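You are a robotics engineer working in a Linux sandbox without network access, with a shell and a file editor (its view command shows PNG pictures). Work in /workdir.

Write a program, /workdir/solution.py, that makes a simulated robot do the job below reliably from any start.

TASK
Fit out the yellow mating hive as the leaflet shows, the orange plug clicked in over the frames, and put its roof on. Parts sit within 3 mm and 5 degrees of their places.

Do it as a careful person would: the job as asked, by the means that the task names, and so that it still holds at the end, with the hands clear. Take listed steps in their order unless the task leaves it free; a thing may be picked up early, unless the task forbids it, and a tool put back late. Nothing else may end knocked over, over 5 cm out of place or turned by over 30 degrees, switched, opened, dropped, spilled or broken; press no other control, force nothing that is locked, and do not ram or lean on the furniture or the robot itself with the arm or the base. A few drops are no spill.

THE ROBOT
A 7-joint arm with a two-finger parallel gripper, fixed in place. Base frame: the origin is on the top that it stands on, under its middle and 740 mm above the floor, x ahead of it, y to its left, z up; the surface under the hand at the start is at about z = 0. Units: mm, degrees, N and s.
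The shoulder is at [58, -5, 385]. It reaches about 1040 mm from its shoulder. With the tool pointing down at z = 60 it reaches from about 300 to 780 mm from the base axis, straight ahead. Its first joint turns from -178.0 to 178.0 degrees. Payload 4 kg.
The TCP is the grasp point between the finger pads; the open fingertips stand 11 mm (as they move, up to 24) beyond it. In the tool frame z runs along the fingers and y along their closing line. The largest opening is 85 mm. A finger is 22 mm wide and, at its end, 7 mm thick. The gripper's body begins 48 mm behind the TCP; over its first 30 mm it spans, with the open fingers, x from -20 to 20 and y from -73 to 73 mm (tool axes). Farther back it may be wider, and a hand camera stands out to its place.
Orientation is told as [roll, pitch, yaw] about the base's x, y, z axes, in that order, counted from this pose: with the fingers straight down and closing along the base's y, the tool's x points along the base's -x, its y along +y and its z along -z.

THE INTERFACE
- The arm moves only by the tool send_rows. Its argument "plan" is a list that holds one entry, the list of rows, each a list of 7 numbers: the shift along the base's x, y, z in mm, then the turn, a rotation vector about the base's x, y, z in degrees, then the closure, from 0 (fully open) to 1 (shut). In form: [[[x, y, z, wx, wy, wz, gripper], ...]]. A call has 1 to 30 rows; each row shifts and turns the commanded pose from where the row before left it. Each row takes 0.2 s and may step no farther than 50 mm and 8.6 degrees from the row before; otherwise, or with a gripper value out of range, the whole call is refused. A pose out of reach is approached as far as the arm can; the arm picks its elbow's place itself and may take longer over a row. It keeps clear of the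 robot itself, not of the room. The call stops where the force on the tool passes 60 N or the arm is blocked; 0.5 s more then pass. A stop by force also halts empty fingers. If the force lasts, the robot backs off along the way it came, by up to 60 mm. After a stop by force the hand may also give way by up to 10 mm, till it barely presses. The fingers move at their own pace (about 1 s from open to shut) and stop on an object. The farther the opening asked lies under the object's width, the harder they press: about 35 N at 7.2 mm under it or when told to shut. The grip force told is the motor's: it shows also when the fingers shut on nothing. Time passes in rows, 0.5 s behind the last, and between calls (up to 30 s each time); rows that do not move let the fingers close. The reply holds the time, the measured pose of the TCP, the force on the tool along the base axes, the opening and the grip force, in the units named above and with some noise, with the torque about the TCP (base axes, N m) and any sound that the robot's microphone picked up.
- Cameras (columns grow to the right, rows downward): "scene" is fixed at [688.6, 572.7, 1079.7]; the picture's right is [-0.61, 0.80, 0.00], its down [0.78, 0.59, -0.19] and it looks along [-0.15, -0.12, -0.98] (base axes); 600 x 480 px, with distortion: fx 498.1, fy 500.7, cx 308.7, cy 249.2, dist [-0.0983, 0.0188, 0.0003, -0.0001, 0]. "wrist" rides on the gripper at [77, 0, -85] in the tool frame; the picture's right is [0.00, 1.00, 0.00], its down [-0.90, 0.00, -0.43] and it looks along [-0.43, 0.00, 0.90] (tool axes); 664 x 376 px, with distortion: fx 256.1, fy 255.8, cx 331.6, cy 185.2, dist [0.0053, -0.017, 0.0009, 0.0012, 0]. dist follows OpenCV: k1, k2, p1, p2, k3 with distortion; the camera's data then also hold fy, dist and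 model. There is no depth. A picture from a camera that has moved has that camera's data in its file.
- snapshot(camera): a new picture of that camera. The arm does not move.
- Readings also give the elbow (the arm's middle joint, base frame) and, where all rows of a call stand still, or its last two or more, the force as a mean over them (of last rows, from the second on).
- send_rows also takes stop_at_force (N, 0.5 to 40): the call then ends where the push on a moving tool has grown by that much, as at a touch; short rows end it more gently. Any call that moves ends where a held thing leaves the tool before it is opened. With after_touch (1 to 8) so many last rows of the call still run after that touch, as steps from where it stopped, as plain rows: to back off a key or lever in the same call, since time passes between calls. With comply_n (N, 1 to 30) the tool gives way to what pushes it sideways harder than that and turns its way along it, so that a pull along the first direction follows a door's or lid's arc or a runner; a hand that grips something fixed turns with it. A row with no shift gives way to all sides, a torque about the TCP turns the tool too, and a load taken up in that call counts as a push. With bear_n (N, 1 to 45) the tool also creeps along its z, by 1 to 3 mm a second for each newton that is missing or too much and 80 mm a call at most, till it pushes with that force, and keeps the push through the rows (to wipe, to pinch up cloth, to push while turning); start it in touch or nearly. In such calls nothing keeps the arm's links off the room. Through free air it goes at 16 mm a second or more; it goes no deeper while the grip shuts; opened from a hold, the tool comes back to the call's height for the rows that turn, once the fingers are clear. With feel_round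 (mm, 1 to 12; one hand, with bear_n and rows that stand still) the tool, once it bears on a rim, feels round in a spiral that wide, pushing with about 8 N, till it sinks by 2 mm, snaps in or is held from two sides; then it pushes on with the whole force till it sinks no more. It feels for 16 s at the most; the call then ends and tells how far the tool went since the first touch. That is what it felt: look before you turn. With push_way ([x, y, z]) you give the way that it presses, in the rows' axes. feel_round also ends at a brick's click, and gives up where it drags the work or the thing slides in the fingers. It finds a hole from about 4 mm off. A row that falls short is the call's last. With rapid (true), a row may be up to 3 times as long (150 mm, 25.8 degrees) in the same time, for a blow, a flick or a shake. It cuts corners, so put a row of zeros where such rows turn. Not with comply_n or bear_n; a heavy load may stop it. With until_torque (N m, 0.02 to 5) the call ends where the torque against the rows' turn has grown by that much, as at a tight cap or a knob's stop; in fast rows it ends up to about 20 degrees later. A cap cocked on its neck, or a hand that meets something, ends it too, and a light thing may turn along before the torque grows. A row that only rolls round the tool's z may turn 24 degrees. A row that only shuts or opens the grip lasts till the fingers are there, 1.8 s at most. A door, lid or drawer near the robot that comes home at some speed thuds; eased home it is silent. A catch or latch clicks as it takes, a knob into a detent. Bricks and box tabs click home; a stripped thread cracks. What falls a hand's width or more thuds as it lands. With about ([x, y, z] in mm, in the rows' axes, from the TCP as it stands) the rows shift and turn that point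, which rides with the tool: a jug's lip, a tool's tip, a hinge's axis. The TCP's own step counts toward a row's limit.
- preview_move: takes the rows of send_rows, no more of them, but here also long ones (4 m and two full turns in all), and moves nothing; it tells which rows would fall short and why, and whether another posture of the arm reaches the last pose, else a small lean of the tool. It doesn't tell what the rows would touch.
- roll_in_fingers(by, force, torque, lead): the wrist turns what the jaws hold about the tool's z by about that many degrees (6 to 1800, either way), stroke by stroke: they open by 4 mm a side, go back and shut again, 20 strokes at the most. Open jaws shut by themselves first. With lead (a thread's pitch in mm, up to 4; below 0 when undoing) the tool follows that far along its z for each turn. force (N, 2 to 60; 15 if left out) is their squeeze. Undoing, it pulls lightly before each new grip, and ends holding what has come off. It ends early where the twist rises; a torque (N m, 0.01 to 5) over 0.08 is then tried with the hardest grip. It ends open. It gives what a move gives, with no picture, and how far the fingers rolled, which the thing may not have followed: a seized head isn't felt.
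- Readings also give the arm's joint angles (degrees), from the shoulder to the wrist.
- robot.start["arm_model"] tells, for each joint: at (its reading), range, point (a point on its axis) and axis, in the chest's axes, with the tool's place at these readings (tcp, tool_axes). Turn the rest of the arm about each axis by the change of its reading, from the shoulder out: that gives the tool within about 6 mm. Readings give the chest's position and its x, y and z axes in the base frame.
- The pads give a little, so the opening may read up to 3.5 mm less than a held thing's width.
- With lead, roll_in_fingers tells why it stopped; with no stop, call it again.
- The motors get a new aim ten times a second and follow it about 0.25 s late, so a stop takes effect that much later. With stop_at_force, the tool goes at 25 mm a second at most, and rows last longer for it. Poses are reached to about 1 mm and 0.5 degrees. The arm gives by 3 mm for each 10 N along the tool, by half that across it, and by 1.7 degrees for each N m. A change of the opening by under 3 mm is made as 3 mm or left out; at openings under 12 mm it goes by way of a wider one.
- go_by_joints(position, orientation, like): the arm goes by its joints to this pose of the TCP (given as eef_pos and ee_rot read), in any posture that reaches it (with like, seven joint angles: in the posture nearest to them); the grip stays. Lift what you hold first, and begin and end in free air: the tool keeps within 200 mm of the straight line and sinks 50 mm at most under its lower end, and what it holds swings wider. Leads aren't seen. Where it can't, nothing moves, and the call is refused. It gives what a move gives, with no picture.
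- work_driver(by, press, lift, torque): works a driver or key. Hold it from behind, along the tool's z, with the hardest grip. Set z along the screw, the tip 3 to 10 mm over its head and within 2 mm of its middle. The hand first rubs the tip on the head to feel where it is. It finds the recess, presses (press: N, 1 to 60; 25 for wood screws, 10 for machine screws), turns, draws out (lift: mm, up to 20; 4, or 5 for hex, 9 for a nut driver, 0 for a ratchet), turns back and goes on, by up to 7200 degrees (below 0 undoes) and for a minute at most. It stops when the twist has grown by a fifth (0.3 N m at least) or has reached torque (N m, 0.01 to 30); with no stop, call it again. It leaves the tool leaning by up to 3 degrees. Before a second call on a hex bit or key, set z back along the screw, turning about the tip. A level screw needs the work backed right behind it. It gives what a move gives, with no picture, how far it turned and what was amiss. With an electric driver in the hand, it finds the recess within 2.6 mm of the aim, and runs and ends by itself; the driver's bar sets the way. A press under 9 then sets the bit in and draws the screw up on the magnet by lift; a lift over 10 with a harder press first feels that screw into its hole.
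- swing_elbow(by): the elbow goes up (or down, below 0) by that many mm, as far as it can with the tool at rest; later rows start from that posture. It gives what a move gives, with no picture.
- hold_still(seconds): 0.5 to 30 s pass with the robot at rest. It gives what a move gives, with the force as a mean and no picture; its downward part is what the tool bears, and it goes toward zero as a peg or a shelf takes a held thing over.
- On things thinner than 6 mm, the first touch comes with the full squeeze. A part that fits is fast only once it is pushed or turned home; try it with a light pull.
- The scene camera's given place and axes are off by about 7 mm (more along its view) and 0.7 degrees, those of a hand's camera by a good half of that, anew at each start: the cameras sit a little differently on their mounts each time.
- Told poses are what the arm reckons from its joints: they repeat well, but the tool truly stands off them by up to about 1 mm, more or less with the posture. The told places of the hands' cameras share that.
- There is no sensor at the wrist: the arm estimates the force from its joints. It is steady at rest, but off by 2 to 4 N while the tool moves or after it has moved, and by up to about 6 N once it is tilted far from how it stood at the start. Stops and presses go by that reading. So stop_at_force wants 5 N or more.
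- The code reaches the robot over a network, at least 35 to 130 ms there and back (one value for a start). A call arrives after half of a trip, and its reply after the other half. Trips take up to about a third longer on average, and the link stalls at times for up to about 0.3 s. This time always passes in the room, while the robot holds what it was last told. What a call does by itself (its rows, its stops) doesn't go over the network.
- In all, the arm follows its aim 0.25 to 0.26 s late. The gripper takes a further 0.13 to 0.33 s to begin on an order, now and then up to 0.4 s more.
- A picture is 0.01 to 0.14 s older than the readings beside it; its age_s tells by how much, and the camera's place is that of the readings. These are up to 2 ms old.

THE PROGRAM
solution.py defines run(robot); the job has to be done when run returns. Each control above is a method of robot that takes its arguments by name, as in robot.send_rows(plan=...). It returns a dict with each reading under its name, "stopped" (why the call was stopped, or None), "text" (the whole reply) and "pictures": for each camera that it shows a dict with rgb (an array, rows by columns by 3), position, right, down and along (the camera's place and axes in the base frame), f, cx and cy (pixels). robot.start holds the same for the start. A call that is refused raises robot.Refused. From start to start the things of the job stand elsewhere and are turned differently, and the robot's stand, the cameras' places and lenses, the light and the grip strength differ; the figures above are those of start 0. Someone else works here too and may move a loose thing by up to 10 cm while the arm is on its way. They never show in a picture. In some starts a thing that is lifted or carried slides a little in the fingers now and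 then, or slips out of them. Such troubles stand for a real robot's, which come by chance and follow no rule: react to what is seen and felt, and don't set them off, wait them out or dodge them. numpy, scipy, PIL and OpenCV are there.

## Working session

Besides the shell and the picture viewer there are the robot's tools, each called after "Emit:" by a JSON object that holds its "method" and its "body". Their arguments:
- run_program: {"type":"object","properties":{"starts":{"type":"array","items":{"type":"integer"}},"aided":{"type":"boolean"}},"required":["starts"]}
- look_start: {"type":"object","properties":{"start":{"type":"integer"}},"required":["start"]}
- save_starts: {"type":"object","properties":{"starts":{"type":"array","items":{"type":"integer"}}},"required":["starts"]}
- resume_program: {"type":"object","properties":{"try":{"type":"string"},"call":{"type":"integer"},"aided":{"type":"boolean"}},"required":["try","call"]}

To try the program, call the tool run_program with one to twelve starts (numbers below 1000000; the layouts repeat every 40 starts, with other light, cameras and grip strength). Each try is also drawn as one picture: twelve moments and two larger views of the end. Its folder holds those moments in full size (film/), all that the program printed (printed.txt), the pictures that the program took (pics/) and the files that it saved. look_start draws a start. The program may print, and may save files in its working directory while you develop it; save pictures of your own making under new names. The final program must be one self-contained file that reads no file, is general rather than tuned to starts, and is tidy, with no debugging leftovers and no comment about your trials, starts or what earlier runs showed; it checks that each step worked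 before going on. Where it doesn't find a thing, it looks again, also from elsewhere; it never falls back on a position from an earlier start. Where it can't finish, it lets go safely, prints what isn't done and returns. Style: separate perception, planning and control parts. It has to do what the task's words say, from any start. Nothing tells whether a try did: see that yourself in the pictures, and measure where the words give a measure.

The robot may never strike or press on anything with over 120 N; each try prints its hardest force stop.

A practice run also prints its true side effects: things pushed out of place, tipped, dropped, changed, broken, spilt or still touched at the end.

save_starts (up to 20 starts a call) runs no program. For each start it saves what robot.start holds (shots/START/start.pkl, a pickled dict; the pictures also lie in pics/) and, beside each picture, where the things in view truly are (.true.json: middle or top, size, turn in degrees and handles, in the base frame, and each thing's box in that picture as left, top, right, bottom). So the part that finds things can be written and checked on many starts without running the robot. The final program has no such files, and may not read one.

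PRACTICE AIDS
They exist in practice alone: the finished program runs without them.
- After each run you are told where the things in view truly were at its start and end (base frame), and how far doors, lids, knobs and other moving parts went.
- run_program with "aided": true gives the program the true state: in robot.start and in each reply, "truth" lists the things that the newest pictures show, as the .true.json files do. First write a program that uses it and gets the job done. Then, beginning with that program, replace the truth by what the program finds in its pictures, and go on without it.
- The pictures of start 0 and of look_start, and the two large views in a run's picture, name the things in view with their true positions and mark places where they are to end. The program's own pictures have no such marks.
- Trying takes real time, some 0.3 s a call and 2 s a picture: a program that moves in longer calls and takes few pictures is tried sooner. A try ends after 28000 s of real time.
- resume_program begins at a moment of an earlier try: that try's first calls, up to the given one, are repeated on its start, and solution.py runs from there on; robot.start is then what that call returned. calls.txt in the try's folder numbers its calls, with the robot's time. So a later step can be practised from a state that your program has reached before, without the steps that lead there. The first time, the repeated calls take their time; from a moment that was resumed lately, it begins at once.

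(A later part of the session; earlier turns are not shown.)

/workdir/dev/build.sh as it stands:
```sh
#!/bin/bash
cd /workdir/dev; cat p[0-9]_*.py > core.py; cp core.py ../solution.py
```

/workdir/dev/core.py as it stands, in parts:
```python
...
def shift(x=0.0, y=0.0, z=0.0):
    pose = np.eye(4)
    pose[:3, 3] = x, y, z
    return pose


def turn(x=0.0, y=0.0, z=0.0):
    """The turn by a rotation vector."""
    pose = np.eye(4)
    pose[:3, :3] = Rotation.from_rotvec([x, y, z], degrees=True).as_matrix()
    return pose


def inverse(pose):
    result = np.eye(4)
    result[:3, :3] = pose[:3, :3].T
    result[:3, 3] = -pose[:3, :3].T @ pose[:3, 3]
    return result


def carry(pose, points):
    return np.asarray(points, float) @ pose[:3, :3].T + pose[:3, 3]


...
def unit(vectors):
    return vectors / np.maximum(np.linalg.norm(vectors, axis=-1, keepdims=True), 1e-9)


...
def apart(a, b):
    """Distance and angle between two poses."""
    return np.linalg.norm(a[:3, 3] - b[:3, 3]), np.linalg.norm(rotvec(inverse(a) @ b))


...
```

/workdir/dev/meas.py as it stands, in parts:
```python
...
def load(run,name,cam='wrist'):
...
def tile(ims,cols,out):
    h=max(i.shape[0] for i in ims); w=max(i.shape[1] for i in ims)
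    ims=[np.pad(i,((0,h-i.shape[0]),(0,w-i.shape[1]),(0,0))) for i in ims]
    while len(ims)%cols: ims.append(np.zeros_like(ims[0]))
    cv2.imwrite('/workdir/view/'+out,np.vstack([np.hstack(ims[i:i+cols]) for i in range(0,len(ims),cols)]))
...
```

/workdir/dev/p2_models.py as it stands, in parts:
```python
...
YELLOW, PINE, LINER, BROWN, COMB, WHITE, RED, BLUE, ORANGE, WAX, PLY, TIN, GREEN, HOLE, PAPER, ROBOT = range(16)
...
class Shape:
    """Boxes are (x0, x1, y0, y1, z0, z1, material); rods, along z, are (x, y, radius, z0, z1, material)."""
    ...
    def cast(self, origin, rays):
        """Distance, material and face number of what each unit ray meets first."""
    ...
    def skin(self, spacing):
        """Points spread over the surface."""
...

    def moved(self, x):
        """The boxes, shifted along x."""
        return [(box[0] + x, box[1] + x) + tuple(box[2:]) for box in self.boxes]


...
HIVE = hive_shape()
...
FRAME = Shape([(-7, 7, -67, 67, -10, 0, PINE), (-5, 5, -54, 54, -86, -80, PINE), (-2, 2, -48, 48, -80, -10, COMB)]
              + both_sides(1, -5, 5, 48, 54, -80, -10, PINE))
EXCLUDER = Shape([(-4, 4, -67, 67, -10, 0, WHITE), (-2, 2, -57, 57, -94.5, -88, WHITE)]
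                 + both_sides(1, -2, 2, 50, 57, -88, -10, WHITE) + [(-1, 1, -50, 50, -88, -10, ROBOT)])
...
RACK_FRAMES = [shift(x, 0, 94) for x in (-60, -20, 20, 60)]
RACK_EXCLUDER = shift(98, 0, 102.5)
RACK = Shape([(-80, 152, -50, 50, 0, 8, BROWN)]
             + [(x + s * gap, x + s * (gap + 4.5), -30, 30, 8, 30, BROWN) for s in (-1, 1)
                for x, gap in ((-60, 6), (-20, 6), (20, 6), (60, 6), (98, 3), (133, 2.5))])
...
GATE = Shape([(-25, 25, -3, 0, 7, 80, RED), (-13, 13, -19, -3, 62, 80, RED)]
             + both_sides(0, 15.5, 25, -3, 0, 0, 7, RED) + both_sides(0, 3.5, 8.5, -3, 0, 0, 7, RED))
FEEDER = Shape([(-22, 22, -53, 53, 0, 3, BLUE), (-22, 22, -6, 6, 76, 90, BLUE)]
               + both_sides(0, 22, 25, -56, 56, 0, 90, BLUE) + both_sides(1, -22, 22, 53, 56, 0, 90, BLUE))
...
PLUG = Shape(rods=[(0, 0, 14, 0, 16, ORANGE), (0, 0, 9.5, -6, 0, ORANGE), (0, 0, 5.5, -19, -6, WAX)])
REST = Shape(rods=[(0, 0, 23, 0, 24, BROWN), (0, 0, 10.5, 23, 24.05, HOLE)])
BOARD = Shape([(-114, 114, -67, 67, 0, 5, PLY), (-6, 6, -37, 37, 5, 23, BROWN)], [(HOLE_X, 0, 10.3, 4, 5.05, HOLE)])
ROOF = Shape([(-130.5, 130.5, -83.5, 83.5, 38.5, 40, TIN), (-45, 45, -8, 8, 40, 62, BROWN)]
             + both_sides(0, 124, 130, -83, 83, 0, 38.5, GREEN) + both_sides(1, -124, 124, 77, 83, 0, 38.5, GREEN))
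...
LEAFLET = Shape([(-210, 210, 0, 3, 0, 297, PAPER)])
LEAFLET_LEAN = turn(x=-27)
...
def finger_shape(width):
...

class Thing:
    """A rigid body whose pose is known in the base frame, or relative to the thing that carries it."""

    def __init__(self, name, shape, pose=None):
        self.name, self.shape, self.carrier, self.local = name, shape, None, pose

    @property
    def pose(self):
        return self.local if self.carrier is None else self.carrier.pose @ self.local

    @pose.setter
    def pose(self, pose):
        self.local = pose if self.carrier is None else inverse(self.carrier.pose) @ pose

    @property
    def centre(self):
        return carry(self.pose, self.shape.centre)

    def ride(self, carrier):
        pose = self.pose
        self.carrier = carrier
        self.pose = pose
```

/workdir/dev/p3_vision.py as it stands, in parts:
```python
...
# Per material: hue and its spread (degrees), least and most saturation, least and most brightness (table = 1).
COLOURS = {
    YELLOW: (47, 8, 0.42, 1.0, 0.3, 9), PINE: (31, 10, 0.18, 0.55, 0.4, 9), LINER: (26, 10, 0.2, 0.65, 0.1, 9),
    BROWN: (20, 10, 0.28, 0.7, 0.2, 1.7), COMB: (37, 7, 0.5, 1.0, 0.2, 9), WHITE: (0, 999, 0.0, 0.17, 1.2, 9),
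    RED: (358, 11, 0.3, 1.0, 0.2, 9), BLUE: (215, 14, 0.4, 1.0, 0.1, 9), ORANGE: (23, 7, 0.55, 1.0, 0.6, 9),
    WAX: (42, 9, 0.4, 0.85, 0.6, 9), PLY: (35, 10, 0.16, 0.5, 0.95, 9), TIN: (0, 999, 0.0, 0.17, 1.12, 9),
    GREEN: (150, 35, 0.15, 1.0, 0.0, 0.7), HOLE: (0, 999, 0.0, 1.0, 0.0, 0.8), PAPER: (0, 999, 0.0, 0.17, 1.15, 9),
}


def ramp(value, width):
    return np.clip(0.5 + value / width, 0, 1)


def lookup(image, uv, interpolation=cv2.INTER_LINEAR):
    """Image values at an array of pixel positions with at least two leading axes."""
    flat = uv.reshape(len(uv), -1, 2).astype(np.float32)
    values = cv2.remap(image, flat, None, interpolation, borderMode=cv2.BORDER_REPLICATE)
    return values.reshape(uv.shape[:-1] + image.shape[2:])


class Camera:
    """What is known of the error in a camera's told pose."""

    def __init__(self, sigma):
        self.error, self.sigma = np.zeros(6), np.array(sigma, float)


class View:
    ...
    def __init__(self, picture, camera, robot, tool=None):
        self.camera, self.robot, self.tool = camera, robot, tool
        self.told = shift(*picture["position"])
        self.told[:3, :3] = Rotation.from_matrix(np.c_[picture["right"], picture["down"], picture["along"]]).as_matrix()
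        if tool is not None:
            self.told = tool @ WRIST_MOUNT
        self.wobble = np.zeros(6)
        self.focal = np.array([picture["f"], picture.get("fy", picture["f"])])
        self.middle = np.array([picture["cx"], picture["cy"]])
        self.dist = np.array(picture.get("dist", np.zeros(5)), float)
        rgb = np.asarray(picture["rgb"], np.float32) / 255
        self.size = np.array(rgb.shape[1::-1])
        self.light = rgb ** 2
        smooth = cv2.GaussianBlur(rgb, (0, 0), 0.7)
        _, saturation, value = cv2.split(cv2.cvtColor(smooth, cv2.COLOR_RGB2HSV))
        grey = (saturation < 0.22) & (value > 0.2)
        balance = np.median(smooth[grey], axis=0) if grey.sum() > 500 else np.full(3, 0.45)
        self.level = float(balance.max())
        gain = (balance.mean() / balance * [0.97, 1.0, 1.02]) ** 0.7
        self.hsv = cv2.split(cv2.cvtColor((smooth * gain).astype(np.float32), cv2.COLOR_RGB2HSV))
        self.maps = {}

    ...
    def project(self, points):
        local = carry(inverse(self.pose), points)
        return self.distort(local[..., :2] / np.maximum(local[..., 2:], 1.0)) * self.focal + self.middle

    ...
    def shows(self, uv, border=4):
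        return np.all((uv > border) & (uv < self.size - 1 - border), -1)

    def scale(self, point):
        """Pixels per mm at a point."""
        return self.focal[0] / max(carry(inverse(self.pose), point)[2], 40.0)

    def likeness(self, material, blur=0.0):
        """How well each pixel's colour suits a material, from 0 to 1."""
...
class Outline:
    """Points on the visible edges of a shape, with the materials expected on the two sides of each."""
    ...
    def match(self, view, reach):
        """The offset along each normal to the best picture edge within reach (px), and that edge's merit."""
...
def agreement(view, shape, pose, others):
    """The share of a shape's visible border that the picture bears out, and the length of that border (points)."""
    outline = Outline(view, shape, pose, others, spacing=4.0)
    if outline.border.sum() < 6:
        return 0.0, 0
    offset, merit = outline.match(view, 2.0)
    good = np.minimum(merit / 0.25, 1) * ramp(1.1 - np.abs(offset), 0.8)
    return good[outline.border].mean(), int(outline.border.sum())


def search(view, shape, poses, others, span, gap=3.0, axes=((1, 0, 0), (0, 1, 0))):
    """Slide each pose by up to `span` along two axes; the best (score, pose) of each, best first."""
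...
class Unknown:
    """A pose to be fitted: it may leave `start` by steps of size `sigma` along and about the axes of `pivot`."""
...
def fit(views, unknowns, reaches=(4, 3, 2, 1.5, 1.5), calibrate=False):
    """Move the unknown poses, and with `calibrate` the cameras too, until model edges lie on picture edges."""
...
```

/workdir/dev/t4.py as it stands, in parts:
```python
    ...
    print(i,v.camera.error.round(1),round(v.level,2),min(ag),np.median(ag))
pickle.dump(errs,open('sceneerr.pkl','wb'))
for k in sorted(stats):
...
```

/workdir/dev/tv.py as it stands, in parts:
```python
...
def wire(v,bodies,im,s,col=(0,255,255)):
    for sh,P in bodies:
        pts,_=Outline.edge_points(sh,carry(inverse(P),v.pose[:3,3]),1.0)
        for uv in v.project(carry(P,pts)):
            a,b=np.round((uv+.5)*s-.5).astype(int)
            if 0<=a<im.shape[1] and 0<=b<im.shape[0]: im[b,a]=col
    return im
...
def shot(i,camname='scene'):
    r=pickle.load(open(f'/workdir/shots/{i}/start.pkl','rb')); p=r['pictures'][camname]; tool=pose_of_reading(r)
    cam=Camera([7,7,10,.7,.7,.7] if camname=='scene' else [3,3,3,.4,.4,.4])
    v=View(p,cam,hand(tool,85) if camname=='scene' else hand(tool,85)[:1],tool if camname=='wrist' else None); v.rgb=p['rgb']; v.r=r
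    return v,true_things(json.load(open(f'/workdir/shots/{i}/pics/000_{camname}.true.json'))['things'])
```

View /workdir/view/a.png

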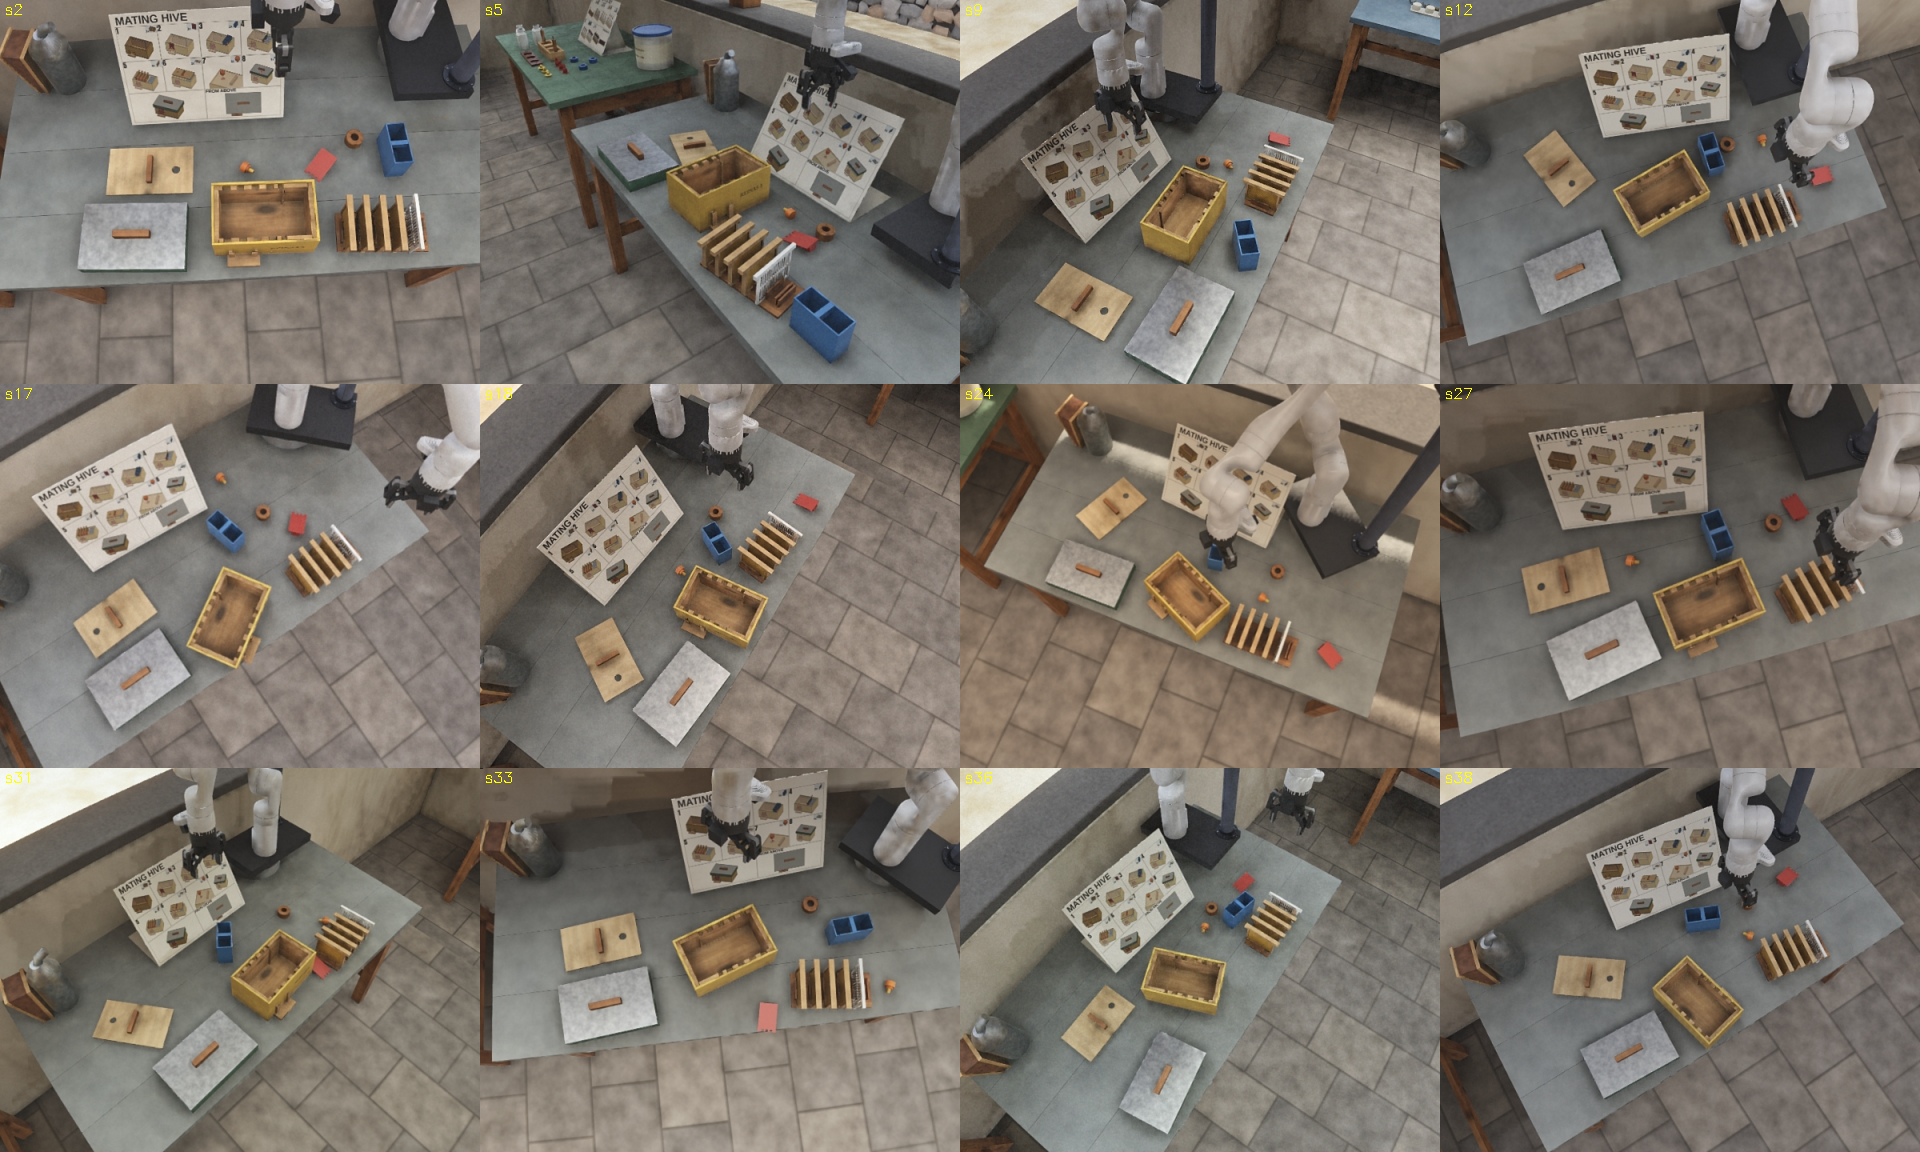

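```bash
cd /workdir/dev; python - <<'E'
import pickle,numpy as np
np.set_printoptions(precision=2,suppress=True,linewidth=170)
for i in (0,3,10,17):
    r=pickle.load(open(f'../shots/{i}/start.pkl','rb'))
    if i==0: print({k:v for k,v in r.items() if k not in('pictures','text')}); print({k:v for k,v in r['pictures']['wrist'].items() if k!='rgb'})
    print(r['chest position'],r['chest axes'],r['arm_model']['point'][0],r['arm_model']['range'])
E
cat r1.py; cat ../runs/006_start1/calls.txt | head -8 | cut -c1-200
```

```text
{'stopped': None, 'time': 0.0, 'eef_pos': [525.5, 66.0, 378.9], 'ee_rot': [0.0, -0.1, 0.0], 'force': [0.0, 0.0, 0.0], 'wrist_torque': [0.0, 0.0, 0.0], 'gripper_width': 85.3, 'gripper_force': 0.1, 'joint angles': [-24.3, 33.3, -55.5, 80.6, 27.4, 80.1, 148.6], 'elbow': [263.0, -100.9, 738.8], 'chest position': [0.2, 0.1, 384.8], 'chest axes': [[1.0, -0.0002, 0.0], [0.0002, 1.0, 0.0], [0.0, 0.0, 1.0]], 'arm_model': {'at': [-24.26, 33.33, -55.46, 80.64, 27.35, 80.07, 148.64], 'range': [[-175.0, 175.0], [-126.0, 126.0], [-175.0, 175.0], [2.0, 145.0], [-175.0, 175.0], [-117.0, 117.0], [-175.0, 175.0]], 'point': [[60.0, 0.0, -128.3], [57.8, -4.9, 0.0], [160.6, -58.2, 175.8], [263.4, -100.6, 354.5], [436.3, 11.3, 321.6], [525.4, 65.7, 303.5], [525.4, 66.0, 136.0]], 'axis': [[0.0, 0.0, 1.0], [0.4108, 0.9117, 0.0], [-0.5009, 0.2257, -0.8355], [-0.3946, 0.7996, 0.4526], [-0.8415, -0.5123, 0.1714], [-0.52, 0.8542, 0.0], [-0.001, -0.0006, 1.0]], 'slides': [False, False, False, False, False, False, False], 'tcp': [525.6, 66.0, -6.0], 'tool_axes': [[-1.0, 0.0006, -0.001], [0.0006, 1.0, 0.0006], [0.001, 0.0006, -1.0]]}}
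{'position': array([449.5,  66. , 462.8]), 'right': array([0., 1., 0.]), 'down': array([ 0.9 , -0.  ,  0.43]), 'along': array([ 0.43,  0.  , -0.9 ]), 'f': 256.1, 'cx': 331.6, 'cy': 185.2, 'fy': 255.8, 'dist': array([ 0.01, -0.02,  0.  ,  0.  ,  0.  ]), 'model': 'radial', 'age_s': 0.035}
[0.2, 0.1, 384.8] [[1.0, -0.0002, 0.0], [0.0002, 1.0, 0.0], [0.0, 0.0, 1.0]] [60.0, 0.0, -128.3] [[-175.0, 175.0], [-126.0, 126.0], [-175.0, 175.0], [2.0, 145.0], [-175.0, 175.0], [-117.0, 117.0], [-175.0, 175.0]]
[-0.1, -0.1, 384.8] [[1.0, 0.0002, 0.0], [-0.0002, 1.0, 0.0], [0.0, 0.0, 1.0]] [60.0, 0.0, -128.3] [[-175.0, 175.0], [-126.0, 126.0], [-175.0, 175.0], [2.0, 145.0], [-175.0, 175.0], [-117.0, 117.0], [-175.0, 175.0]]
[-0.1, -0.1, 384.8] [[1.0, -0.0004, 0.0], [0.0004, 1.0, 0.0], [0.0, 0.0, 1.0]] [60.0, 0.0, -128.3] [[-175.0, 175.0], [-126.0, 126.0], [-175.0, 175.0], [2.0, 145.0], [-175.0, 175.0], [-117.0, 117.0], [-175.0, 175.0]]
[0.0, -0.1, 384.7] [[1.0, 0.0002, 0.0], [-0.0002, 1.0, 0.0], [0.0, 0.0, 1.0]] [60.0, 0.0, -128.3] [[-175.0, 175.0], [-126.0, 126.0], [-175.0, 175.0], [2.0, 145.0], [-175.0, 175.0], [-117.0, 117.0], [-175.0, 175.0]]
from meas import *
import json
S=np.array([60,0,384.8])
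def wd(T,up=0):
    return max(np.linalg.norm(carry(T,[0,0,-309.5])+[0,0,u]-S) for u in (0,up))
for s in range(40):
    t={x['name'].split()[-1]:x for x in json.load(open(f'../shots/{s}/pics/000_scene.true.json'))['things']}
    P=lambda n:shift(*t[n]['centre'][:2])@turn(z=t[n]['yaw'])
    H=P('hive')@shift(y=15)
    tip=shift(z=-24)
    def bar(T,up,tilts):  # bar along local y
        return min((wd(T@turn(x=a)@TOOL_DOWN@tip,up),a) for a in tilts)
    g=min((wd(H@shift(-52,-89,72)@turn(x=b)@TOOL_DOWN@tip,50),b) for b in (10,20,30,45,60))
    fr=max(bar(H@shift(x,0,97),100,range(-45,46,5)) for x in (-86,41))
    fe=bar(H@shift(78,0,85)@turn(z=90),115,range(-20,21,5))
    bo=bar(H@shift(0,0,118),30,range(-55,56,5))
    bp=min(bar(P('board')@shift(0,o,12),30,range(-65,66,5)) for o in (0,))
    bp2=min(bar(P('board')@shift(0,o,12),0,range(-65,66,5)) for o in (-30,30))
    rp=bar(P('roof')@shift(0,0,48)@turn(z=90),30,range(-65,66,5))
    rp2=min(bar(P('roof')@shift(o,0,48)@turn(z=90),0,range(-65,66,5)) for o in (-38,38))
    f=lambda v:'%4d%s%3d'%(v[0],'!' if v[0]>728 else ' ',v[1])
    rad=heading(P('board')[:3,3]-S)
    print('%2d gate'%s,f(g),'|frames',f(fr),'|feed',f(fe),'|board',f(bp),f(bp2),'r %d rel %d'%(np.linalg.norm((P('board')[:3,3]-S)[:2]),(t['board']['yaw']-rad+90)%180-90),'|roof',f(rp),f(rp2))
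1 1.8 s send_rows
2 16.7 s go_by_joints
3 16.9 s snapshot
4 21.0 s go_by_joints
5 21.2 s snapshot
6 26.5 s go_by_joints
7 26.6 s snapshot
8 28.7 s send_rows
```

```bash
cd /workdir/dev; python - <<'E'
s=open('p3_vision.py').read()
a=s.index("COLOURS = {"); b=s.index("def ramp")
s=s[:a]+'''COLOURS = {
    YELLOW: (46, 8, 0.34, 1.0, 0.4, 9), PINE: (36, 9, 0.18, 0.48, 0.6, 9), LINER: (29, 8, 0.26, 0.62, 0.15, 1.6),
    BROWN: (23, 7, 0.22, 0.62, 0.2, 1.6), COMB: (35, 8, 0.44, 1.0, 0.2, 9), WHITE: (0, 999, 0.0, 0.15, 1.2, 9),
    RED: (0, 12, 0.27, 1.0, 0.3, 9), BLUE: (215, 14, 0.33, 1.0, 0.1, 9), ORANGE: (25, 8, 0.5, 1.0, 0.7, 9),
    WAX: (41, 9, 0.33, 0.8, 0.7, 9), PLY: (39, 10, 0.15, 0.44, 0.98, 9), TIN: (0, 999, 0.0, 0.2, 1.14, 9),
    GREEN: (150, 35, 0.1, 1.0, 0.0, 0.8), HOLE: (0, 999, 0.0, 1.0, 0.0, 0.85), PAPER: (0, 999, 0.0, 0.14, 1.16, 9),
}


'''+s[b:]
s=s.replace('''    """What is known of the error in a camera's told pose."""

    def __init__(self, sigma):
        self.error, self.sigma = np.zeros(6), np.array(sigma, float)
''','''    """What is known of the error in a camera's told pose, and of the colour that it gives the grey table."""

    def __init__(self, sigma):
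        self.error, self.sigma, self.greys = np.zeros(6), np.array(sigma, float), []
''')
s=s.replace('''        balance = np.median(smooth[grey], axis=0) if grey.sum() > 500 else np.full(3, 0.45)
''','''        if grey.sum() > 500:
            camera.greys.append(np.median(smooth[grey], axis=0))
        balance = np.median(camera.greys, axis=0) if camera.greys else np.full(3, 0.45)
''')
s=s.replace('''    """The share of a shape's visible border that the picture bears out, and the length of that border (points)."""
    outline = Outline(view, shape, pose, others, spacing=4.0)
    if outline.border.sum() < 6:
        return 0.0, 0
    offset, merit = outline.match(view, 2.0)
    good = np.minimum(merit / 0.25, 1) * ramp(1.1 - np.abs(offset), 0.8)
    return good[outline.border].mean(), int(outline.border.sum())
''','''    """How many points of a shape's visible border the picture bears out, and how many there are."""
    outline = Outline(view, shape, pose, others, spacing=2.5)
    if outline.border.sum() < 6:
        return 0.0, 0
    offset, merit = outline.match(view, 2.0)
    good = ramp(merit - 0.25, 0.25) * ramp(1.1 - np.abs(offset), 0.8)
    return good[outline.border].sum(), int(outline.border.sum())
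''')
open('p3_vision.py','w').write(s)
s=open('p2_models.py').read()
a=s.index("class Thing:")
s=s[:a]+'''class Thing:
    """A rigid body whose pose is known in the base frame, or relative to the thing that carries it.

    `marks` are the materials by which it is spotted, `rests` the ways in which it can lie on the table,
    and `period` is the turn about its z that leaves it the same.
    """

    def __init__(self, name, shape, marks=(), rests=(np.eye(4),), period=360):
        self.name, self.shape, self.marks, self.period = name, shape, marks, period
        self.rests = [shift(z=-carry(rest, shape.skin(6))[:, 2].min()) @ rest @ shift(*-shape.centre * 0) for rest in rests]
        self.carrier, self.local = None, None

    @property
    def known(self):
        return self.local is not None and (self.carrier is None or self.carrier.known)

    @property
    def pose(self):
        return self.local if self.carrier is None else self.carrier.pose @ self.local

    @pose.setter
    def pose(self, pose):
        self.local = pose if self.carrier is None else inverse(self.carrier.pose) @ pose

    @property
    def centre(self):
        return carry(self.pose, self.shape.centre)

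    def ride(self, carrier):
        pose = self.pose
        self.carrier = carrier
        self.pose = pose

    def rides(self, other):
        return self.carrier is not None and (self.carrier is other or self.carrier.rides(other))
'''
s=s.replace(" @ shift(*-shape.centre * 0)","")
s=s.replace('''    def moved(self, x):
        """The boxes, shifted along x."""
        return [(box[0] + x, box[1] + x) + tuple(box[2:]) for box in self.boxes]
''','''    def boxes_at(self, pose):
        """The boxes at a pose whose axes lie nearly along the outer ones."""
        square = shift(*pose[:3, 3])
        square[:3, :3] = np.round(pose[:3, :3])
        corners = np.stack([carry(square, self.low), carry(square, self.high)], -1).reshape(-1, 6)
        return [(*corner, box[6]) for corner, box in zip(corners, self.boxes)]
''')
open('p2_models.py','w').write(s)
E
cat > p4_kit.py <<'E'

ON_TABLE = (12, 12, 0.3, 0.05, 0.05, 8)
WORKSPACE = 1150


def spots(view, marks, radius, height, others, near, count):
    """Places on the table over which the picture shows most of these materials."""
    centre, span = (np.zeros(2), WORKSPACE) if near is None else near
    cell = 6.0 if near is None else 3.0
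    steps = np.arange(-span, span + 1, cell)
    x, y = np.meshgrid(centre[0] + steps, centre[1] + steps)
    points = np.stack([x, y, 0 * x + height], -1)
    uv = view.project(points)
    ahead = (points - view.pose[:3, 3]) @ view.pose[:3, 2] > 0.45 * np.linalg.norm(points - view.pose[:3, 3], axis=2)
    cover = sum(lookup(view.likeness(mark), uv) for mark in marks) * (view.shows(uv, 0) & ahead)
    cover = cv2.GaussianBlur(cover.astype(np.float32), (0, 0), 0.45 * radius / cell, borderType=cv2.BORDER_CONSTANT)
    peak = (cover == cv2.dilate(cover, np.ones((5, 5)))) & (cover > 0.04) & (np.hypot(x - centre[0], y - centre[1]) < span)
    found = points[peak][np.argsort(-cover[peak])]
    rays = found - view.pose[:3, 3]
    free = view.cast(others, unit(rays))[0] > np.linalg.norm(rays, axis=1) - radius / 2
    return np.vstack([found[free][:count], found[~free][:1]])


class Kit:
    """Where the things are, as far as the pictures have shown."""

    def __init__(self):
        self.hand = Thing("hand", finger_shape(85))
        self.leaflet = Thing("leaflet", LEAFLET, [PAPER], [LEAFLET_LEAN])
        self.hive = Thing("hive", HIVE, [YELLOW, LINER])
        self.rack = Thing("rack", RACK, [PINE, COMB, WHITE])
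        self.rest = Thing("plug rest", REST, [BROWN], period=0)
        self.gate = Thing("gate", GATE, [RED], [turn(x=75.56), turn(x=-90)])
        self.feeder = Thing("feeder", FEEDER, [BLUE], period=180)
        self.excluder = Thing("excluder", EXCLUDER, [WHITE], [turn(y=90)], period=180)
        self.frames = [Thing(f"frame {i + 1}", FRAME, [PINE, COMB], [turn(y=90)], period=180) for i in range(4)]
        self.board = Thing("crown board", BOARD, [PLY])
        self.plug = Thing("plug", PLUG, [ORANGE], [turn(y=90)], period=0)
        self.roof = Thing("roof", ROOF, [TIN], period=180)
        for thing, place in zip(self.frames + [self.excluder], RACK_FRAMES + [RACK_EXCLUDER]):
            thing.carrier, thing.local = self.rack, place
        self.things = [self.hive, self.feeder, self.roof, self.leaflet, self.board, self.rack, self.gate, self.plug,
                       self.rest, self.excluder] + self.frames

    def bodies(self, *without):
        """Shape and pose of all known things but these and what they carry."""
        return [(thing.shape, thing.pose) for thing in self.things
                if thing.known and not any(thing is other or thing.rides(other) for other in without)]

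    def laden(self, thing):
        """The shape of a thing together with what it carries."""
        load = [box for other in self.things if other.carrier is thing for box in other.shape.boxes_at(other.local)]
        return Shape(thing.shape.boxes + load, thing.shape.rods) if load else thing.shape

    def find(self, view, thing, near=None):
        """Search a picture for a thing on the table, `near` (place, radius) or anywhere; (share, points, pose)."""
        shape, others = self.laden(thing), self.bodies(thing) + view.robot
        radius, guesses = np.linalg.norm(np.sort(shape.half)[1:]), []
        for rest in thing.rests:
            middle = carry(rest, shape.centre)
            upright = abs(rest[2, 2]) > 0.99
            for spot in spots(view, thing.marks, radius, middle[2], others, near, 3):
                yaws = np.arange(0, max(thing.period, 1) if upright else 360, np.clip(800 / radius, 5, 20))
                poses = [shift(*spot[:2]) @ turn(z=yaw) @ shift(*-middle[:2]) @ rest for yaw in yaws]
                gap = np.clip(0.06 * radius * view.scale(spot), 1.3, 3.0)
                guesses += search(view, shape, poses, others, 0.45 * radius + 5, gap)
        results, tried = [], []
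        for _, pose in sorted(guesses, key=lambda guess: -guess[0]):
            if len(tried) < 5 and all(np.greater(apart(pose, other), (0.5 * radius, 35)).any() for other in tried):
                tried.append(pose)
                unknown = Unknown(shape, pose, shift(*carry(pose, shape.centre)), ON_TABLE, others)
                fit([view], [unknown], (5, 4, 3, 2, 1.5))
                good, count = agreement(view, shape, unknown.pose, others)
                results.append((good / (count + 10), count, unknown.pose))
        return max(results, key=lambda result: result[0] * result[1] ** 0.25, default=(0.0, 0, None))
E
./build.sh
cat > t6.py <<'E'
from tv import *
errs=pickle.load(open('sceneerr.pkl','rb'))
for i in map(int,sys.argv[1:]):
    v,th=shot(i); k=Kit(); t=time.time(); out=f'{i:2d}'
    T={n:(s,P) for n,s,P in th}
    for thing in k.things[:9]:
        sh,cnt,P=k.find(v,thing); n=thing.name.split()[-1]
        if sh>.35: thing.pose=P
        if P is None or n not in T: out+=f' |{n[:2]} {sh:.2f} ?'; continue
        d=np.linalg.norm(carry(P,thing.shape.centre)-carry(T[n][1],thing.shape.centre)); a=apart(P,T[n][1])[1]
        if thing.period==180: a=min(a,180-a)
        if thing.period==0: a=np.degrees(np.arccos(np.clip(P[:3,2]@T[n][1][:3,2],-1,1)))
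        out+=f' |{n[:2]} {sh:.2f}'+(f' D{d:.0f}' if d>30 else '')+(f' A{a:.0f}' if a>12 and d<=30 else '')
    print(out,f'{time.time()-t:.0f}s',flush=True)
E
export OMP_NUM_THREADS=1 OPENBLAS_NUM_THREADS=1; (python t6.py $(seq 0 2 39) > /tmp/a.txt 2>&1 & python t6.py $(seq 1 2 39) > /tmp/b.txt 2>&1; wait); sort -n /tmp/a.txt /tmp/b.txt
```

```text
 0 |hi 0.90 |fe 0.86 |ro 0.90 |le 0.68 |bo 0.94 |ra 0.40 D279 |ga 0.83 |pl 0.66 |re 0.83 ? 15s
 1 |hi 0.81 |fe 0.71 |ro 0.92 |le 0.44 |bo 0.94 |ra 0.33 D329 |ga 0.86 |pl 0.63 |re 0.77 14s
 2 |hi 0.86 |fe 0.81 |ro 0.94 |le 0.64 |bo 0.93 |ra 0.24 D539 |ga 0.89 |pl 0.66 A13 |re 0.85 15s
 3 |hi 0.90 |fe 0.78 |ro 0.83 |le 0.72 |bo 0.95 |ra 0.30 D611 |ga 0.88 |pl 0.52 |re 0.83 12s
 4 |hi 0.88 |fe 0.88 |ro 0.41 D254 |le 0.70 |bo 0.95 |ra 0.21 D649 |ga 0.86 |pl 0.63 |re 0.34 D296 12s
 5 |hi 0.78 |fe 0.78 |ro 0.38 D117 |le 0.60 |bo 0.91 |ra 0.86 |ga 0.74 |pl 0.69 |re 0.45 D709 13s
 6 |hi 0.84 |fe 0.86 |ro 0.43 D414 |le 0.32 ? |bo 0.96 |ra 0.32 D344 |ga 0.86 |pl 0.68 |re 0.82 15s
 7 |hi 0.91 |fe 0.81 |ro 0.33 D1282 |le 0.85 |bo 0.90 |ra 0.34 D343 |ga 0.80 |pl 0.47 |re 0.79 ? 9s
 8 |hi 0.89 |fe 0.83 |ro 0.83 |le 0.60 |bo 0.85 |ra 0.26 D305 |ga 0.78 |pl 0.62 |re 0.79 11s
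 9 |hi 0.69 D33 |fe 0.73 |ro 0.52 D727 |le 0.48 D792 |bo 0.86 |ra 0.31 D358 |ga 0.73 D36 |pl 0.62 D40 |re 0.56 D1083 12s
10 |hi 0.82 |fe 0.75 |ro 0.95 |le 0.50 |bo 0.92 |ra 0.16 D519 |ga 0.84 |pl 0.58 |re 0.76 ? 11s
11 |hi 0.91 |fe 0.76 |ro 0.48 D258 |le 0.63 |bo 0.95 |ra 0.46 D319 |ga 0.87 |pl 0.67 |re 0.81 10s
12 |hi 0.91 |fe 0.82 |ro 0.34 D925 |le 0.77 ? |bo 0.84 |ra 0.29 D327 |ga 0.79 |pl 0.60 A13 |re 0.80 13s
13 |hi 0.92 |fe 0.85 |ro 0.43 D499 |le 0.79 |bo 0.93 |ra 0.54 D635 |ga 0.71 A175 |pl 0.66 |re 0.77 ? 10s
14 |hi 0.92 |fe 0.85 |ro 0.88 |le 0.72 ? |bo 0.93 |ra 0.24 D336 |ga 0.83 |pl 0.64 |re 0.81 13s
15 |hi 0.86 |fe 0.88 |ro 0.90 |le 0.60 |bo 0.93 |ra 0.45 D639 |ga 0.85 |pl 0.52 A21 |re 0.82 13s
16 |hi 0.91 |fe 0.80 |ro 0.88 |le 0.72 |bo 0.93 |ra 0.19 D641 |ga 0.87 |pl 0.65 |re 0.77 ? 13s
17 |hi 0.78 |fe 0.83 |ro 0.83 |le 0.75 ? |bo 0.92 |ra 0.33 D368 |ga 0.81 |pl 0.49 |re 0.78 ? 12s
18 |hi 0.79 |fe 0.83 |ro 0.86 |le 0.77 |bo 0.94 |ra 0.73 |ga 0.81 A179 |pl 0.56 |re 0.79 12s
19 |hi 0.89 |fe 0.73 |ro 0.94 |le 0.78 |bo 0.93 |ra 0.29 D509 |ga 0.80 |pl 0.67 |re 0.73 11s
20 |hi 0.80 |fe 0.82 |ro 0.93 |le 0.82 |bo 0.86 |ra 0.29 D352 |ga 0.88 |pl 0.57 |re 0.80 11s
21 |hi 0.85 |fe 0.85 |ro 0.95 |le 0.74 ? |bo 0.90 |ra 0.45 D336 |ga 0.82 |pl 0.52 |re 0.83 12s
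22 |hi 0.92 |fe 0.79 |ro 0.80 |le 0.41 D185 |bo 0.95 |ra 0.38 D345 |ga 0.84 |pl 0.63 |re 0.38 D255 15s
23 |hi 0.85 |fe 0.86 |ro 0.91 |le 0.32 ? |bo 0.94 |ra 0.26 D353 |ga 0.88 |pl 0.61 |re 0.83 14s
24 |hi 0.90 |fe 0.73 |ro 0.81 |le 0.67 |bo 0.90 D31 |ra 0.32 D285 |ga 0.79 |pl 0.61 |re 0.47 D767 12s
25 |hi 0.89 |fe 0.79 |ro 0.83 |le 0.70 |bo 0.90 |ra 0.34 D286 |ga 0.86 |pl 0.51 A59 |re 0.84 ? 15s
26 |hi 0.84 |fe 0.84 |ro 0.41 D207 |le 0.69 |bo 0.89 |ra 0.30 D635 |ga 0.84 A180 |pl 0.58 |re 0.82 14s
27 |hi 0.90 |fe 0.74 |ro 0.86 |le 0.75 ? |bo 0.92 |ra 0.26 D366 |ga 0.85 |pl 0.60 |re 0.80 14s
28 |hi 0.89 |fe 0.74 |ro 0.35 D822 |le 0.54 ? |bo 0.95 |ra 0.38 D267 |ga 0.20 ? |pl 0.48 D771 |re 0.81 16s
29 |hi 0.91 |fe 0.89 |ro 0.93 |le 0.49 |bo 0.94 |ra 0.43 D363 |ga 0.83 |pl 0.61 |re 0.77 15s
30 |hi 0.81 D30 |fe 0.80 D35 |ro 0.30 D735 |le 0.62 D53 |bo 0.87 D38 |ra 0.32 D281 |ga 0.77 D32 |pl 0.54 D35 |re 0.80 D33 14s
31 |hi 0.74 |fe 0.79 D31 |ro 0.79 |le 0.71 |bo 0.75 |ra 0.72 |ga 0.80 |pl 0.42 D887 |re 0.37 D717 13s
32 |hi 0.79 |fe 0.82 |ro 0.39 D212 |le 0.45 D806 |bo 0.84 |ra 0.34 D285 |ga 0.84 |pl 0.64 |re 0.85 ? 17s
33 |hi 0.90 |fe 0.81 |ro 0.80 |le 0.31 D580 |bo 0.92 |ra 0.27 D334 |ga 0.88 |pl 0.45 |re 0.81 16s
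34 |hi 0.89 |fe 0.74 |ro 0.89 |le 0.48 D203 |bo 0.94 |ra 0.35 D368 |ga 0.87 |pl 0.36 D229 |re 0.37 D271 16s
35 |hi 0.80 |fe 0.79 |ro 0.82 |le 0.44 ? |bo 0.87 |ra 0.40 D350 |ga 0.86 |pl 0.65 |re 0.81 17s
36 |hi 0.85 |fe 0.84 |ro 0.43 D1292 |le 0.79 ? |bo 0.93 |ra 0.73 |ga 0.74 |pl 0.46 D1020 |re 0.48 D1212 13s
37 |hi 0.89 |fe 0.87 |ro 0.34 D1058 |le 0.83 ? |bo 0.92 |ra 0.28 D296 |ga 0.77 A180 |pl 0.68 |re 0.79 14s
38 |hi 0.87 |fe 0.89 |ro 0.36 D212 |le 0.75 D37 |bo 0.94 |ra 0.28 D336 |ga 0.83 D33 |pl 0.58 |re 0.41 D959 14s
39 |hi 0.84 |fe 0.81 |ro 0.73 |le 0.63 |bo 0.90 |ra 0.39 D346 |ga 0.88 |pl 0.62 |re 0.80 16s
```

```bash
cd /workdir/dev; python - <<'E'
s=open('p4_kit.py').read()
a=s.index("def spots"); b=s.index("class Kit")
s=s[:a]+'''def spots(view, marks, radius, height, others, near):
    """Places on the table over which the picture shows a patch of these materials, the likeliest first."""
    centre, span = (np.zeros(2), WORKSPACE) if near is None else near
    cell = np.clip(radius / 12, 3, 8)
    steps = np.arange(-span - radius, span + radius, cell)
    x, y = np.meshgrid(centre[0] + steps, centre[1] + steps)
    points = np.stack([x, y, 0 * x + height], -1)
    uv, rays = view.project(points), points - view.pose[:3, 3]
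    cover = np.max([lookup(view.likeness(mark), uv) for mark in marks], 0)
    cover *= view.shows(uv, 0) & (unit(rays) @ view.pose[:3, 2] > 0.45)
    marked = cover > 0.1
    cover[marked] *= np.isinf(view.cast(others, unit(rays[marked]))[0])
    core, wide = (cv2.GaussianBlur(cover, (0, 0), size * radius / cell) for size in (0.45, 1.0))
    patch = core - 0.9 * wide
    peak = (patch == cv2.dilate(patch, np.ones((7, 7)))) & (patch > 0.03) & (np.hypot(x - centre[0], y - centre[1]) < span)
    return points[peak][np.argsort(-patch[peak])]


'''+s[b:]
a=s.index("    def find(")
s=s[:a]+'''    def find(self, view, thing, near=None):
        """Search a picture for a thing on the table, `near` (place, radius) or anywhere; its pose, or None."""
        shape, others = self.laden(thing), self.bodies(thing) + view.robot
        radius, results = np.linalg.norm(np.sort(shape.half)[1:]), [(0.0, 0.0, None)]
        middles = [carry(rest, shape.centre) for rest in thing.rests]
        for spot in spots(view, thing.marks, radius, middles[0][2], others, near)[:6]:
            poses = [shift(*spot[:2]) @ turn(z=yaw) @ shift(*-middle[:2]) @ rest for rest, middle in zip(thing.rests, middles)
                     for yaw in np.arange(0, max(thing.period, 1) if rest[2, 2] > 0.99 else 360, np.clip(800 / radius, 5, 20))]
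            tried = []
            for _, pose in search(view, shape, poses, others, 0.5 * radius + 5, np.clip(0.06 * radius * view.scale(spot), 1.3, 2.5)):
                if len(tried) < 4 and all(apart(pose, other)[1] > 25 for other in tried):
                    tried.append(pose)
                    unknown = Unknown(shape, pose, shift(*carry(pose, shape.centre)), ON_TABLE, others)
                    fit([view], [unknown], (5, 4, 3, 2, 1.5))
                    good, count = agreement(view, shape, unknown.pose, others)
                    results.append((good / (count + 8) * count ** 0.25, good / (count + 8), unknown.pose))
            if max(result[1] for result in results) > 0.62:
                break
        _, self.share, pose = max(results, key=lambda result: result[0])
        return pose if self.share > 0.5 else None
'''
s=s.replace("[PINE, COMB, WHITE])","[PINE, COMB, BROWN])").replace("[self.hive, self.feeder, self.roof, self.leaflet, self.board, self.rack,","[self.hive, self.feeder, self.leaflet, self.roof, self.board, self.rack,")
open('p4_kit.py','w').write(s)
s=open('t6.py').read()
s=s.replace("sh,cnt,P=k.find(v,thing);","P=k.find(v,thing); sh=k.share;").replace("if sh>.35","if P is not None").replace("if P is None or n not in T: out+=f' |{n[:2]} {sh:.2f} ?'; continue","if P is None or n not in T: out+=f' |{n[:2]} {sh:.2f}'+(' NONE' if P is None else '?'); continue").replace("d>30","d>42").replace("d<=30","d<=42")
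open('t6.py','w').write(s)
E
./build.sh; cat > par.sh <<'E'
#!/bin/bash
export OMP_NUM_THREADS=1 OPENBLAS_NUM_THREADS=1; (python $1 $(seq 0 2 39) > /tmp/a.txt 2>&1 & python $1 $(seq 1 2 39) > /tmp/b.txt 2>&1; wait); sort -s -n -k1,1 /tmp/a.txt /tmp/b.txt
E
chmod +x par.sh; ./par.sh t6.py
```

```text
 0 |hi 0.91 |fe 0.88 |le 0.68 |ro 0.91 |bo 0.95 |ra 0.75 |ga 0.84 |pl 0.69 |re 0.86? 10s
 1 |hi 0.82 |fe 0.72 |le 0.45 NONE |ro 0.92 |bo 0.95 |ra 0.71 |ga 0.88 |pl 0.66 |re 0.80 13s
 2 |hi 0.86 |fe 0.82 |le 0.64 |ro 0.95 |bo 0.94 |ra 0.72 |ga 0.91 |pl 0.69 A13 |re 0.87 10s
 3 |hi 0.91 |fe 0.79 |le 0.58 |ro 0.84 |bo 0.96 |ra 0.74 |ga 0.90 |pl 0.53 |re 0.85 11s
 4 |hi 0.88 |fe 0.90 |le 0.71 |ro 0.89 |bo 0.96 |ra 0.81 |ga 0.88 |pl 0.66 |re 0.26 NONE 9s
 5 |hi 0.77 |fe 0.79 |le 0.61 |ro 0.37 NONE |bo 0.92 |ra 0.86 |ga 0.76 |pl 0.69 |re 0.84 13s
 6 |hi 0.84 |fe 0.86 |le 0.60? |ro 0.93 |bo 0.96 |ra 0.70 |ga 0.88 |pl 0.71 |re 0.85 11s
 7 |hi 0.91 |fe 0.82 |le 0.81 D1060 |ro 0.85 |bo 0.91 |ra 0.74 |ga 0.83 |pl 0.54 |re 0.82? 9s
 8 |hi 0.89 |fe 0.84 |le 0.60 |ro 0.83 |bo 0.86 |ra 0.88 |ga 0.81 |pl 0.65 |re 0.82 10s
 9 |hi 0.70 |fe 0.75 |le 0.64 |ro 0.72 |bo 0.87 |ra 0.74 |ga 0.73 D49 |pl 0.63 A15 |re 0.83 11s
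10 |hi 0.83 |fe 0.79 |le 0.59 |ro 0.96 |bo 0.93 |ra 0.90 |ga 0.86 |pl 0.56 |re 0.78? 9s
11 |hi 0.91 |fe 0.77 |le 0.57 D953 |ro 0.92 |bo 0.96 |ra 0.91 |ga 0.88 |pl 0.65 |re 0.84 11s
12 |hi 0.91 |fe 0.83 |le 0.78? |ro 0.60 |bo 0.85 |ra 0.83 |ga 0.81 |pl 0.59 A15 |re 0.83 11s
13 |hi 0.93 |fe 0.86 |le 0.67 |ro 0.46 NONE |bo 0.94 |ra 0.86 |ga 0.75 A175 |pl 0.68 |re 0.78? 8s
14 |hi 0.92 |fe 0.86 |le 0.73? |ro 0.88 |bo 0.94 |ra 0.81 |ga 0.86 |pl 0.66 |re 0.84 9s
15 |hi 0.86 |fe 0.89 |le 0.60 |ro 0.91 |bo 0.94 |ra 0.70 |ga 0.87 |pl 0.55 |re 0.85 10s
16 |hi 0.91 |fe 0.81 |le 0.72 |ro 0.89 |bo 0.94 |ra 0.72 |ga 0.89 |pl 0.62 |re 0.80? 8s
17 |hi 0.79 |fe 0.84 |le 0.76? |ro 0.83 |bo 0.92 |ra 0.64 |ga 0.81 |pl 0.51 |re 0.80? 8s
18 |hi 0.79 |fe 0.84 |le 0.77 |ro 0.87 |bo 0.95 |ra 0.73 |ga 0.81 A179 |pl 0.57 |re 0.82 7s
19 |hi 0.90 |fe 0.74 |le 0.78 |ro 0.95 |bo 0.94 |ra 0.71 |ga 0.83 |pl 0.71 |re 0.76 7s
20 |hi 0.81 |fe 0.84 |le 0.83 |ro 0.94 |bo 0.87 |ra 0.90 |ga 0.90 |pl 0.59 |re 0.83 6s
21 |hi 0.86 |fe 0.87 |le 0.75? |ro 0.96 |bo 0.91 |ra 0.77 |ga 0.84 |pl 0.67 |re 0.86 8s
22 |hi 0.92 |fe 0.80 |le 0.72 |ro 0.80 |bo 0.96 |ra 0.69 |ga 0.86 |pl 0.63 |re 0.31 NONE 10s
23 |hi 0.85 |fe 0.88 |le 0.41 NONE |ro 0.92 |bo 0.95 |ra 0.75 |ga 0.89 |pl 0.65 |re 0.86 10s
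24 |hi 0.91 |fe 0.75 |le 0.68 |ro 0.81 |bo 0.90 |ra 0.92 |ga 0.81 |pl 0.61 |re 0.81 7s
25 |hi 0.89 |fe 0.80 |le 0.71 |ro 0.84 |bo 0.91 |ra 0.66 |ga 0.88 |pl 0.57 |re 0.86? 9s
26 |hi 0.85 |fe 0.85 |le 0.43 NONE |ro 0.90 |bo 0.90 |ra 0.88 |ga 0.86 A180 |pl 0.60 |re 0.84 11s
27 |hi 0.90 |fe 0.75 |le 0.75? |ro 0.87 |bo 0.93 |ra 0.65 |ga 0.88 |pl 0.64 |re 0.83 8s
28 |hi 0.89 |fe 0.75 |le 0.65? |ro 0.95 |bo 0.96 |ra 0.78 |ga 0.00 NONE |pl 0.30 NONE |re 0.83 8s
29 |hi 0.91 |fe 0.89 |le 0.56 |ro 0.93 |bo 0.95 |ra 0.73 |ga 0.88 |pl 0.65 |re 0.80 10s
30 |hi 0.82 |fe 0.81 |le 0.63 D53 |ro 0.85 |bo 0.88 |ra 0.72 |ga 0.79 |pl 0.57 |re 0.83 8s
31 |hi 0.75 |fe 0.81 |le 0.71 |ro 0.79 |bo 0.76 |ra 0.72 |ga 0.72 A165 |pl 0.61 |re 0.84 8s
32 |hi 0.79 |fe 0.83 |le 0.65 |ro 0.46 NONE |bo 0.85 |ra 0.93 |ga 0.86 |pl 0.65 |re 0.87? 11s
33 |hi 0.90 |fe 0.82 |le 0.68 D949 |ro 0.81 |bo 0.93 |ra 0.72 |ga 0.90 |pl 0.46 NONE |re 0.83 9s
34 |hi 0.89 |fe 0.75 |le 0.69 |ro 0.89 |bo 0.95 |ra 0.66 |ga 0.89 |pl 0.00 NONE |re 0.11 NONE 8s
35 |hi 0.80 |fe 0.81 |le 0.74? |ro 0.82 |bo 0.88 |ra 0.64 |ga 0.87 |pl 0.69 |re 0.84 8s
36 |hi 0.85 |fe 0.84 |le 0.80? |ro 0.87 |bo 0.94 |ra 0.73 |ga 0.77 |pl 0.59 |re 0.78 9s
37 |hi 0.90 |fe 0.88 |le 0.84? |ro 0.93 |bo 0.93 |ra 0.80 |ga 0.84 A180 |pl 0.72 |re 0.82 9s
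38 |hi 0.88 |fe 0.89 |le 0.70 D177 |ro 0.90 |bo 0.95 |ra 0.75 |ga 0.85 |pl 0.64 |re 0.45 NONE 10s
39 |hi 0.84 |fe 0.82 |le 0.62 |ro 0.74 |bo 0.91 |ra 0.77 |ga 0.90 |pl 0.64 |re 0.83 9s
```

```bash
cd /workdir/dev; cat > t7.py <<'E'
from tv import *
ims=[]
for i,mat in ((5,TIN),(13,TIN),(32,TIN),(1,PAPER),(23,PAPER),(26,PAPER),(7,PAPER),(38,PAPER)):
    v,th=shot(i); k=Kit()
    for thing in k.things[:4]:
        P=k.find(v,thing)
        if P is not None: thing.pose=P
    im=v.rgb[:,:,::-1].copy()
    if k.leaflet.known: im=wire(v,[(LEAFLET,k.leaflet.pose)],im,1)
    l=(v.likeness(mat)*255).astype(np.uint8)
    ims.append(cv2.resize(np.hstack([im,np.dstack([l]*3)]),None,fx=.8,fy=.8,interpolation=cv2.INTER_AREA))
meas.tile(ims,2,'a.png')
E
python t7.py
```

```text
(no output)
```

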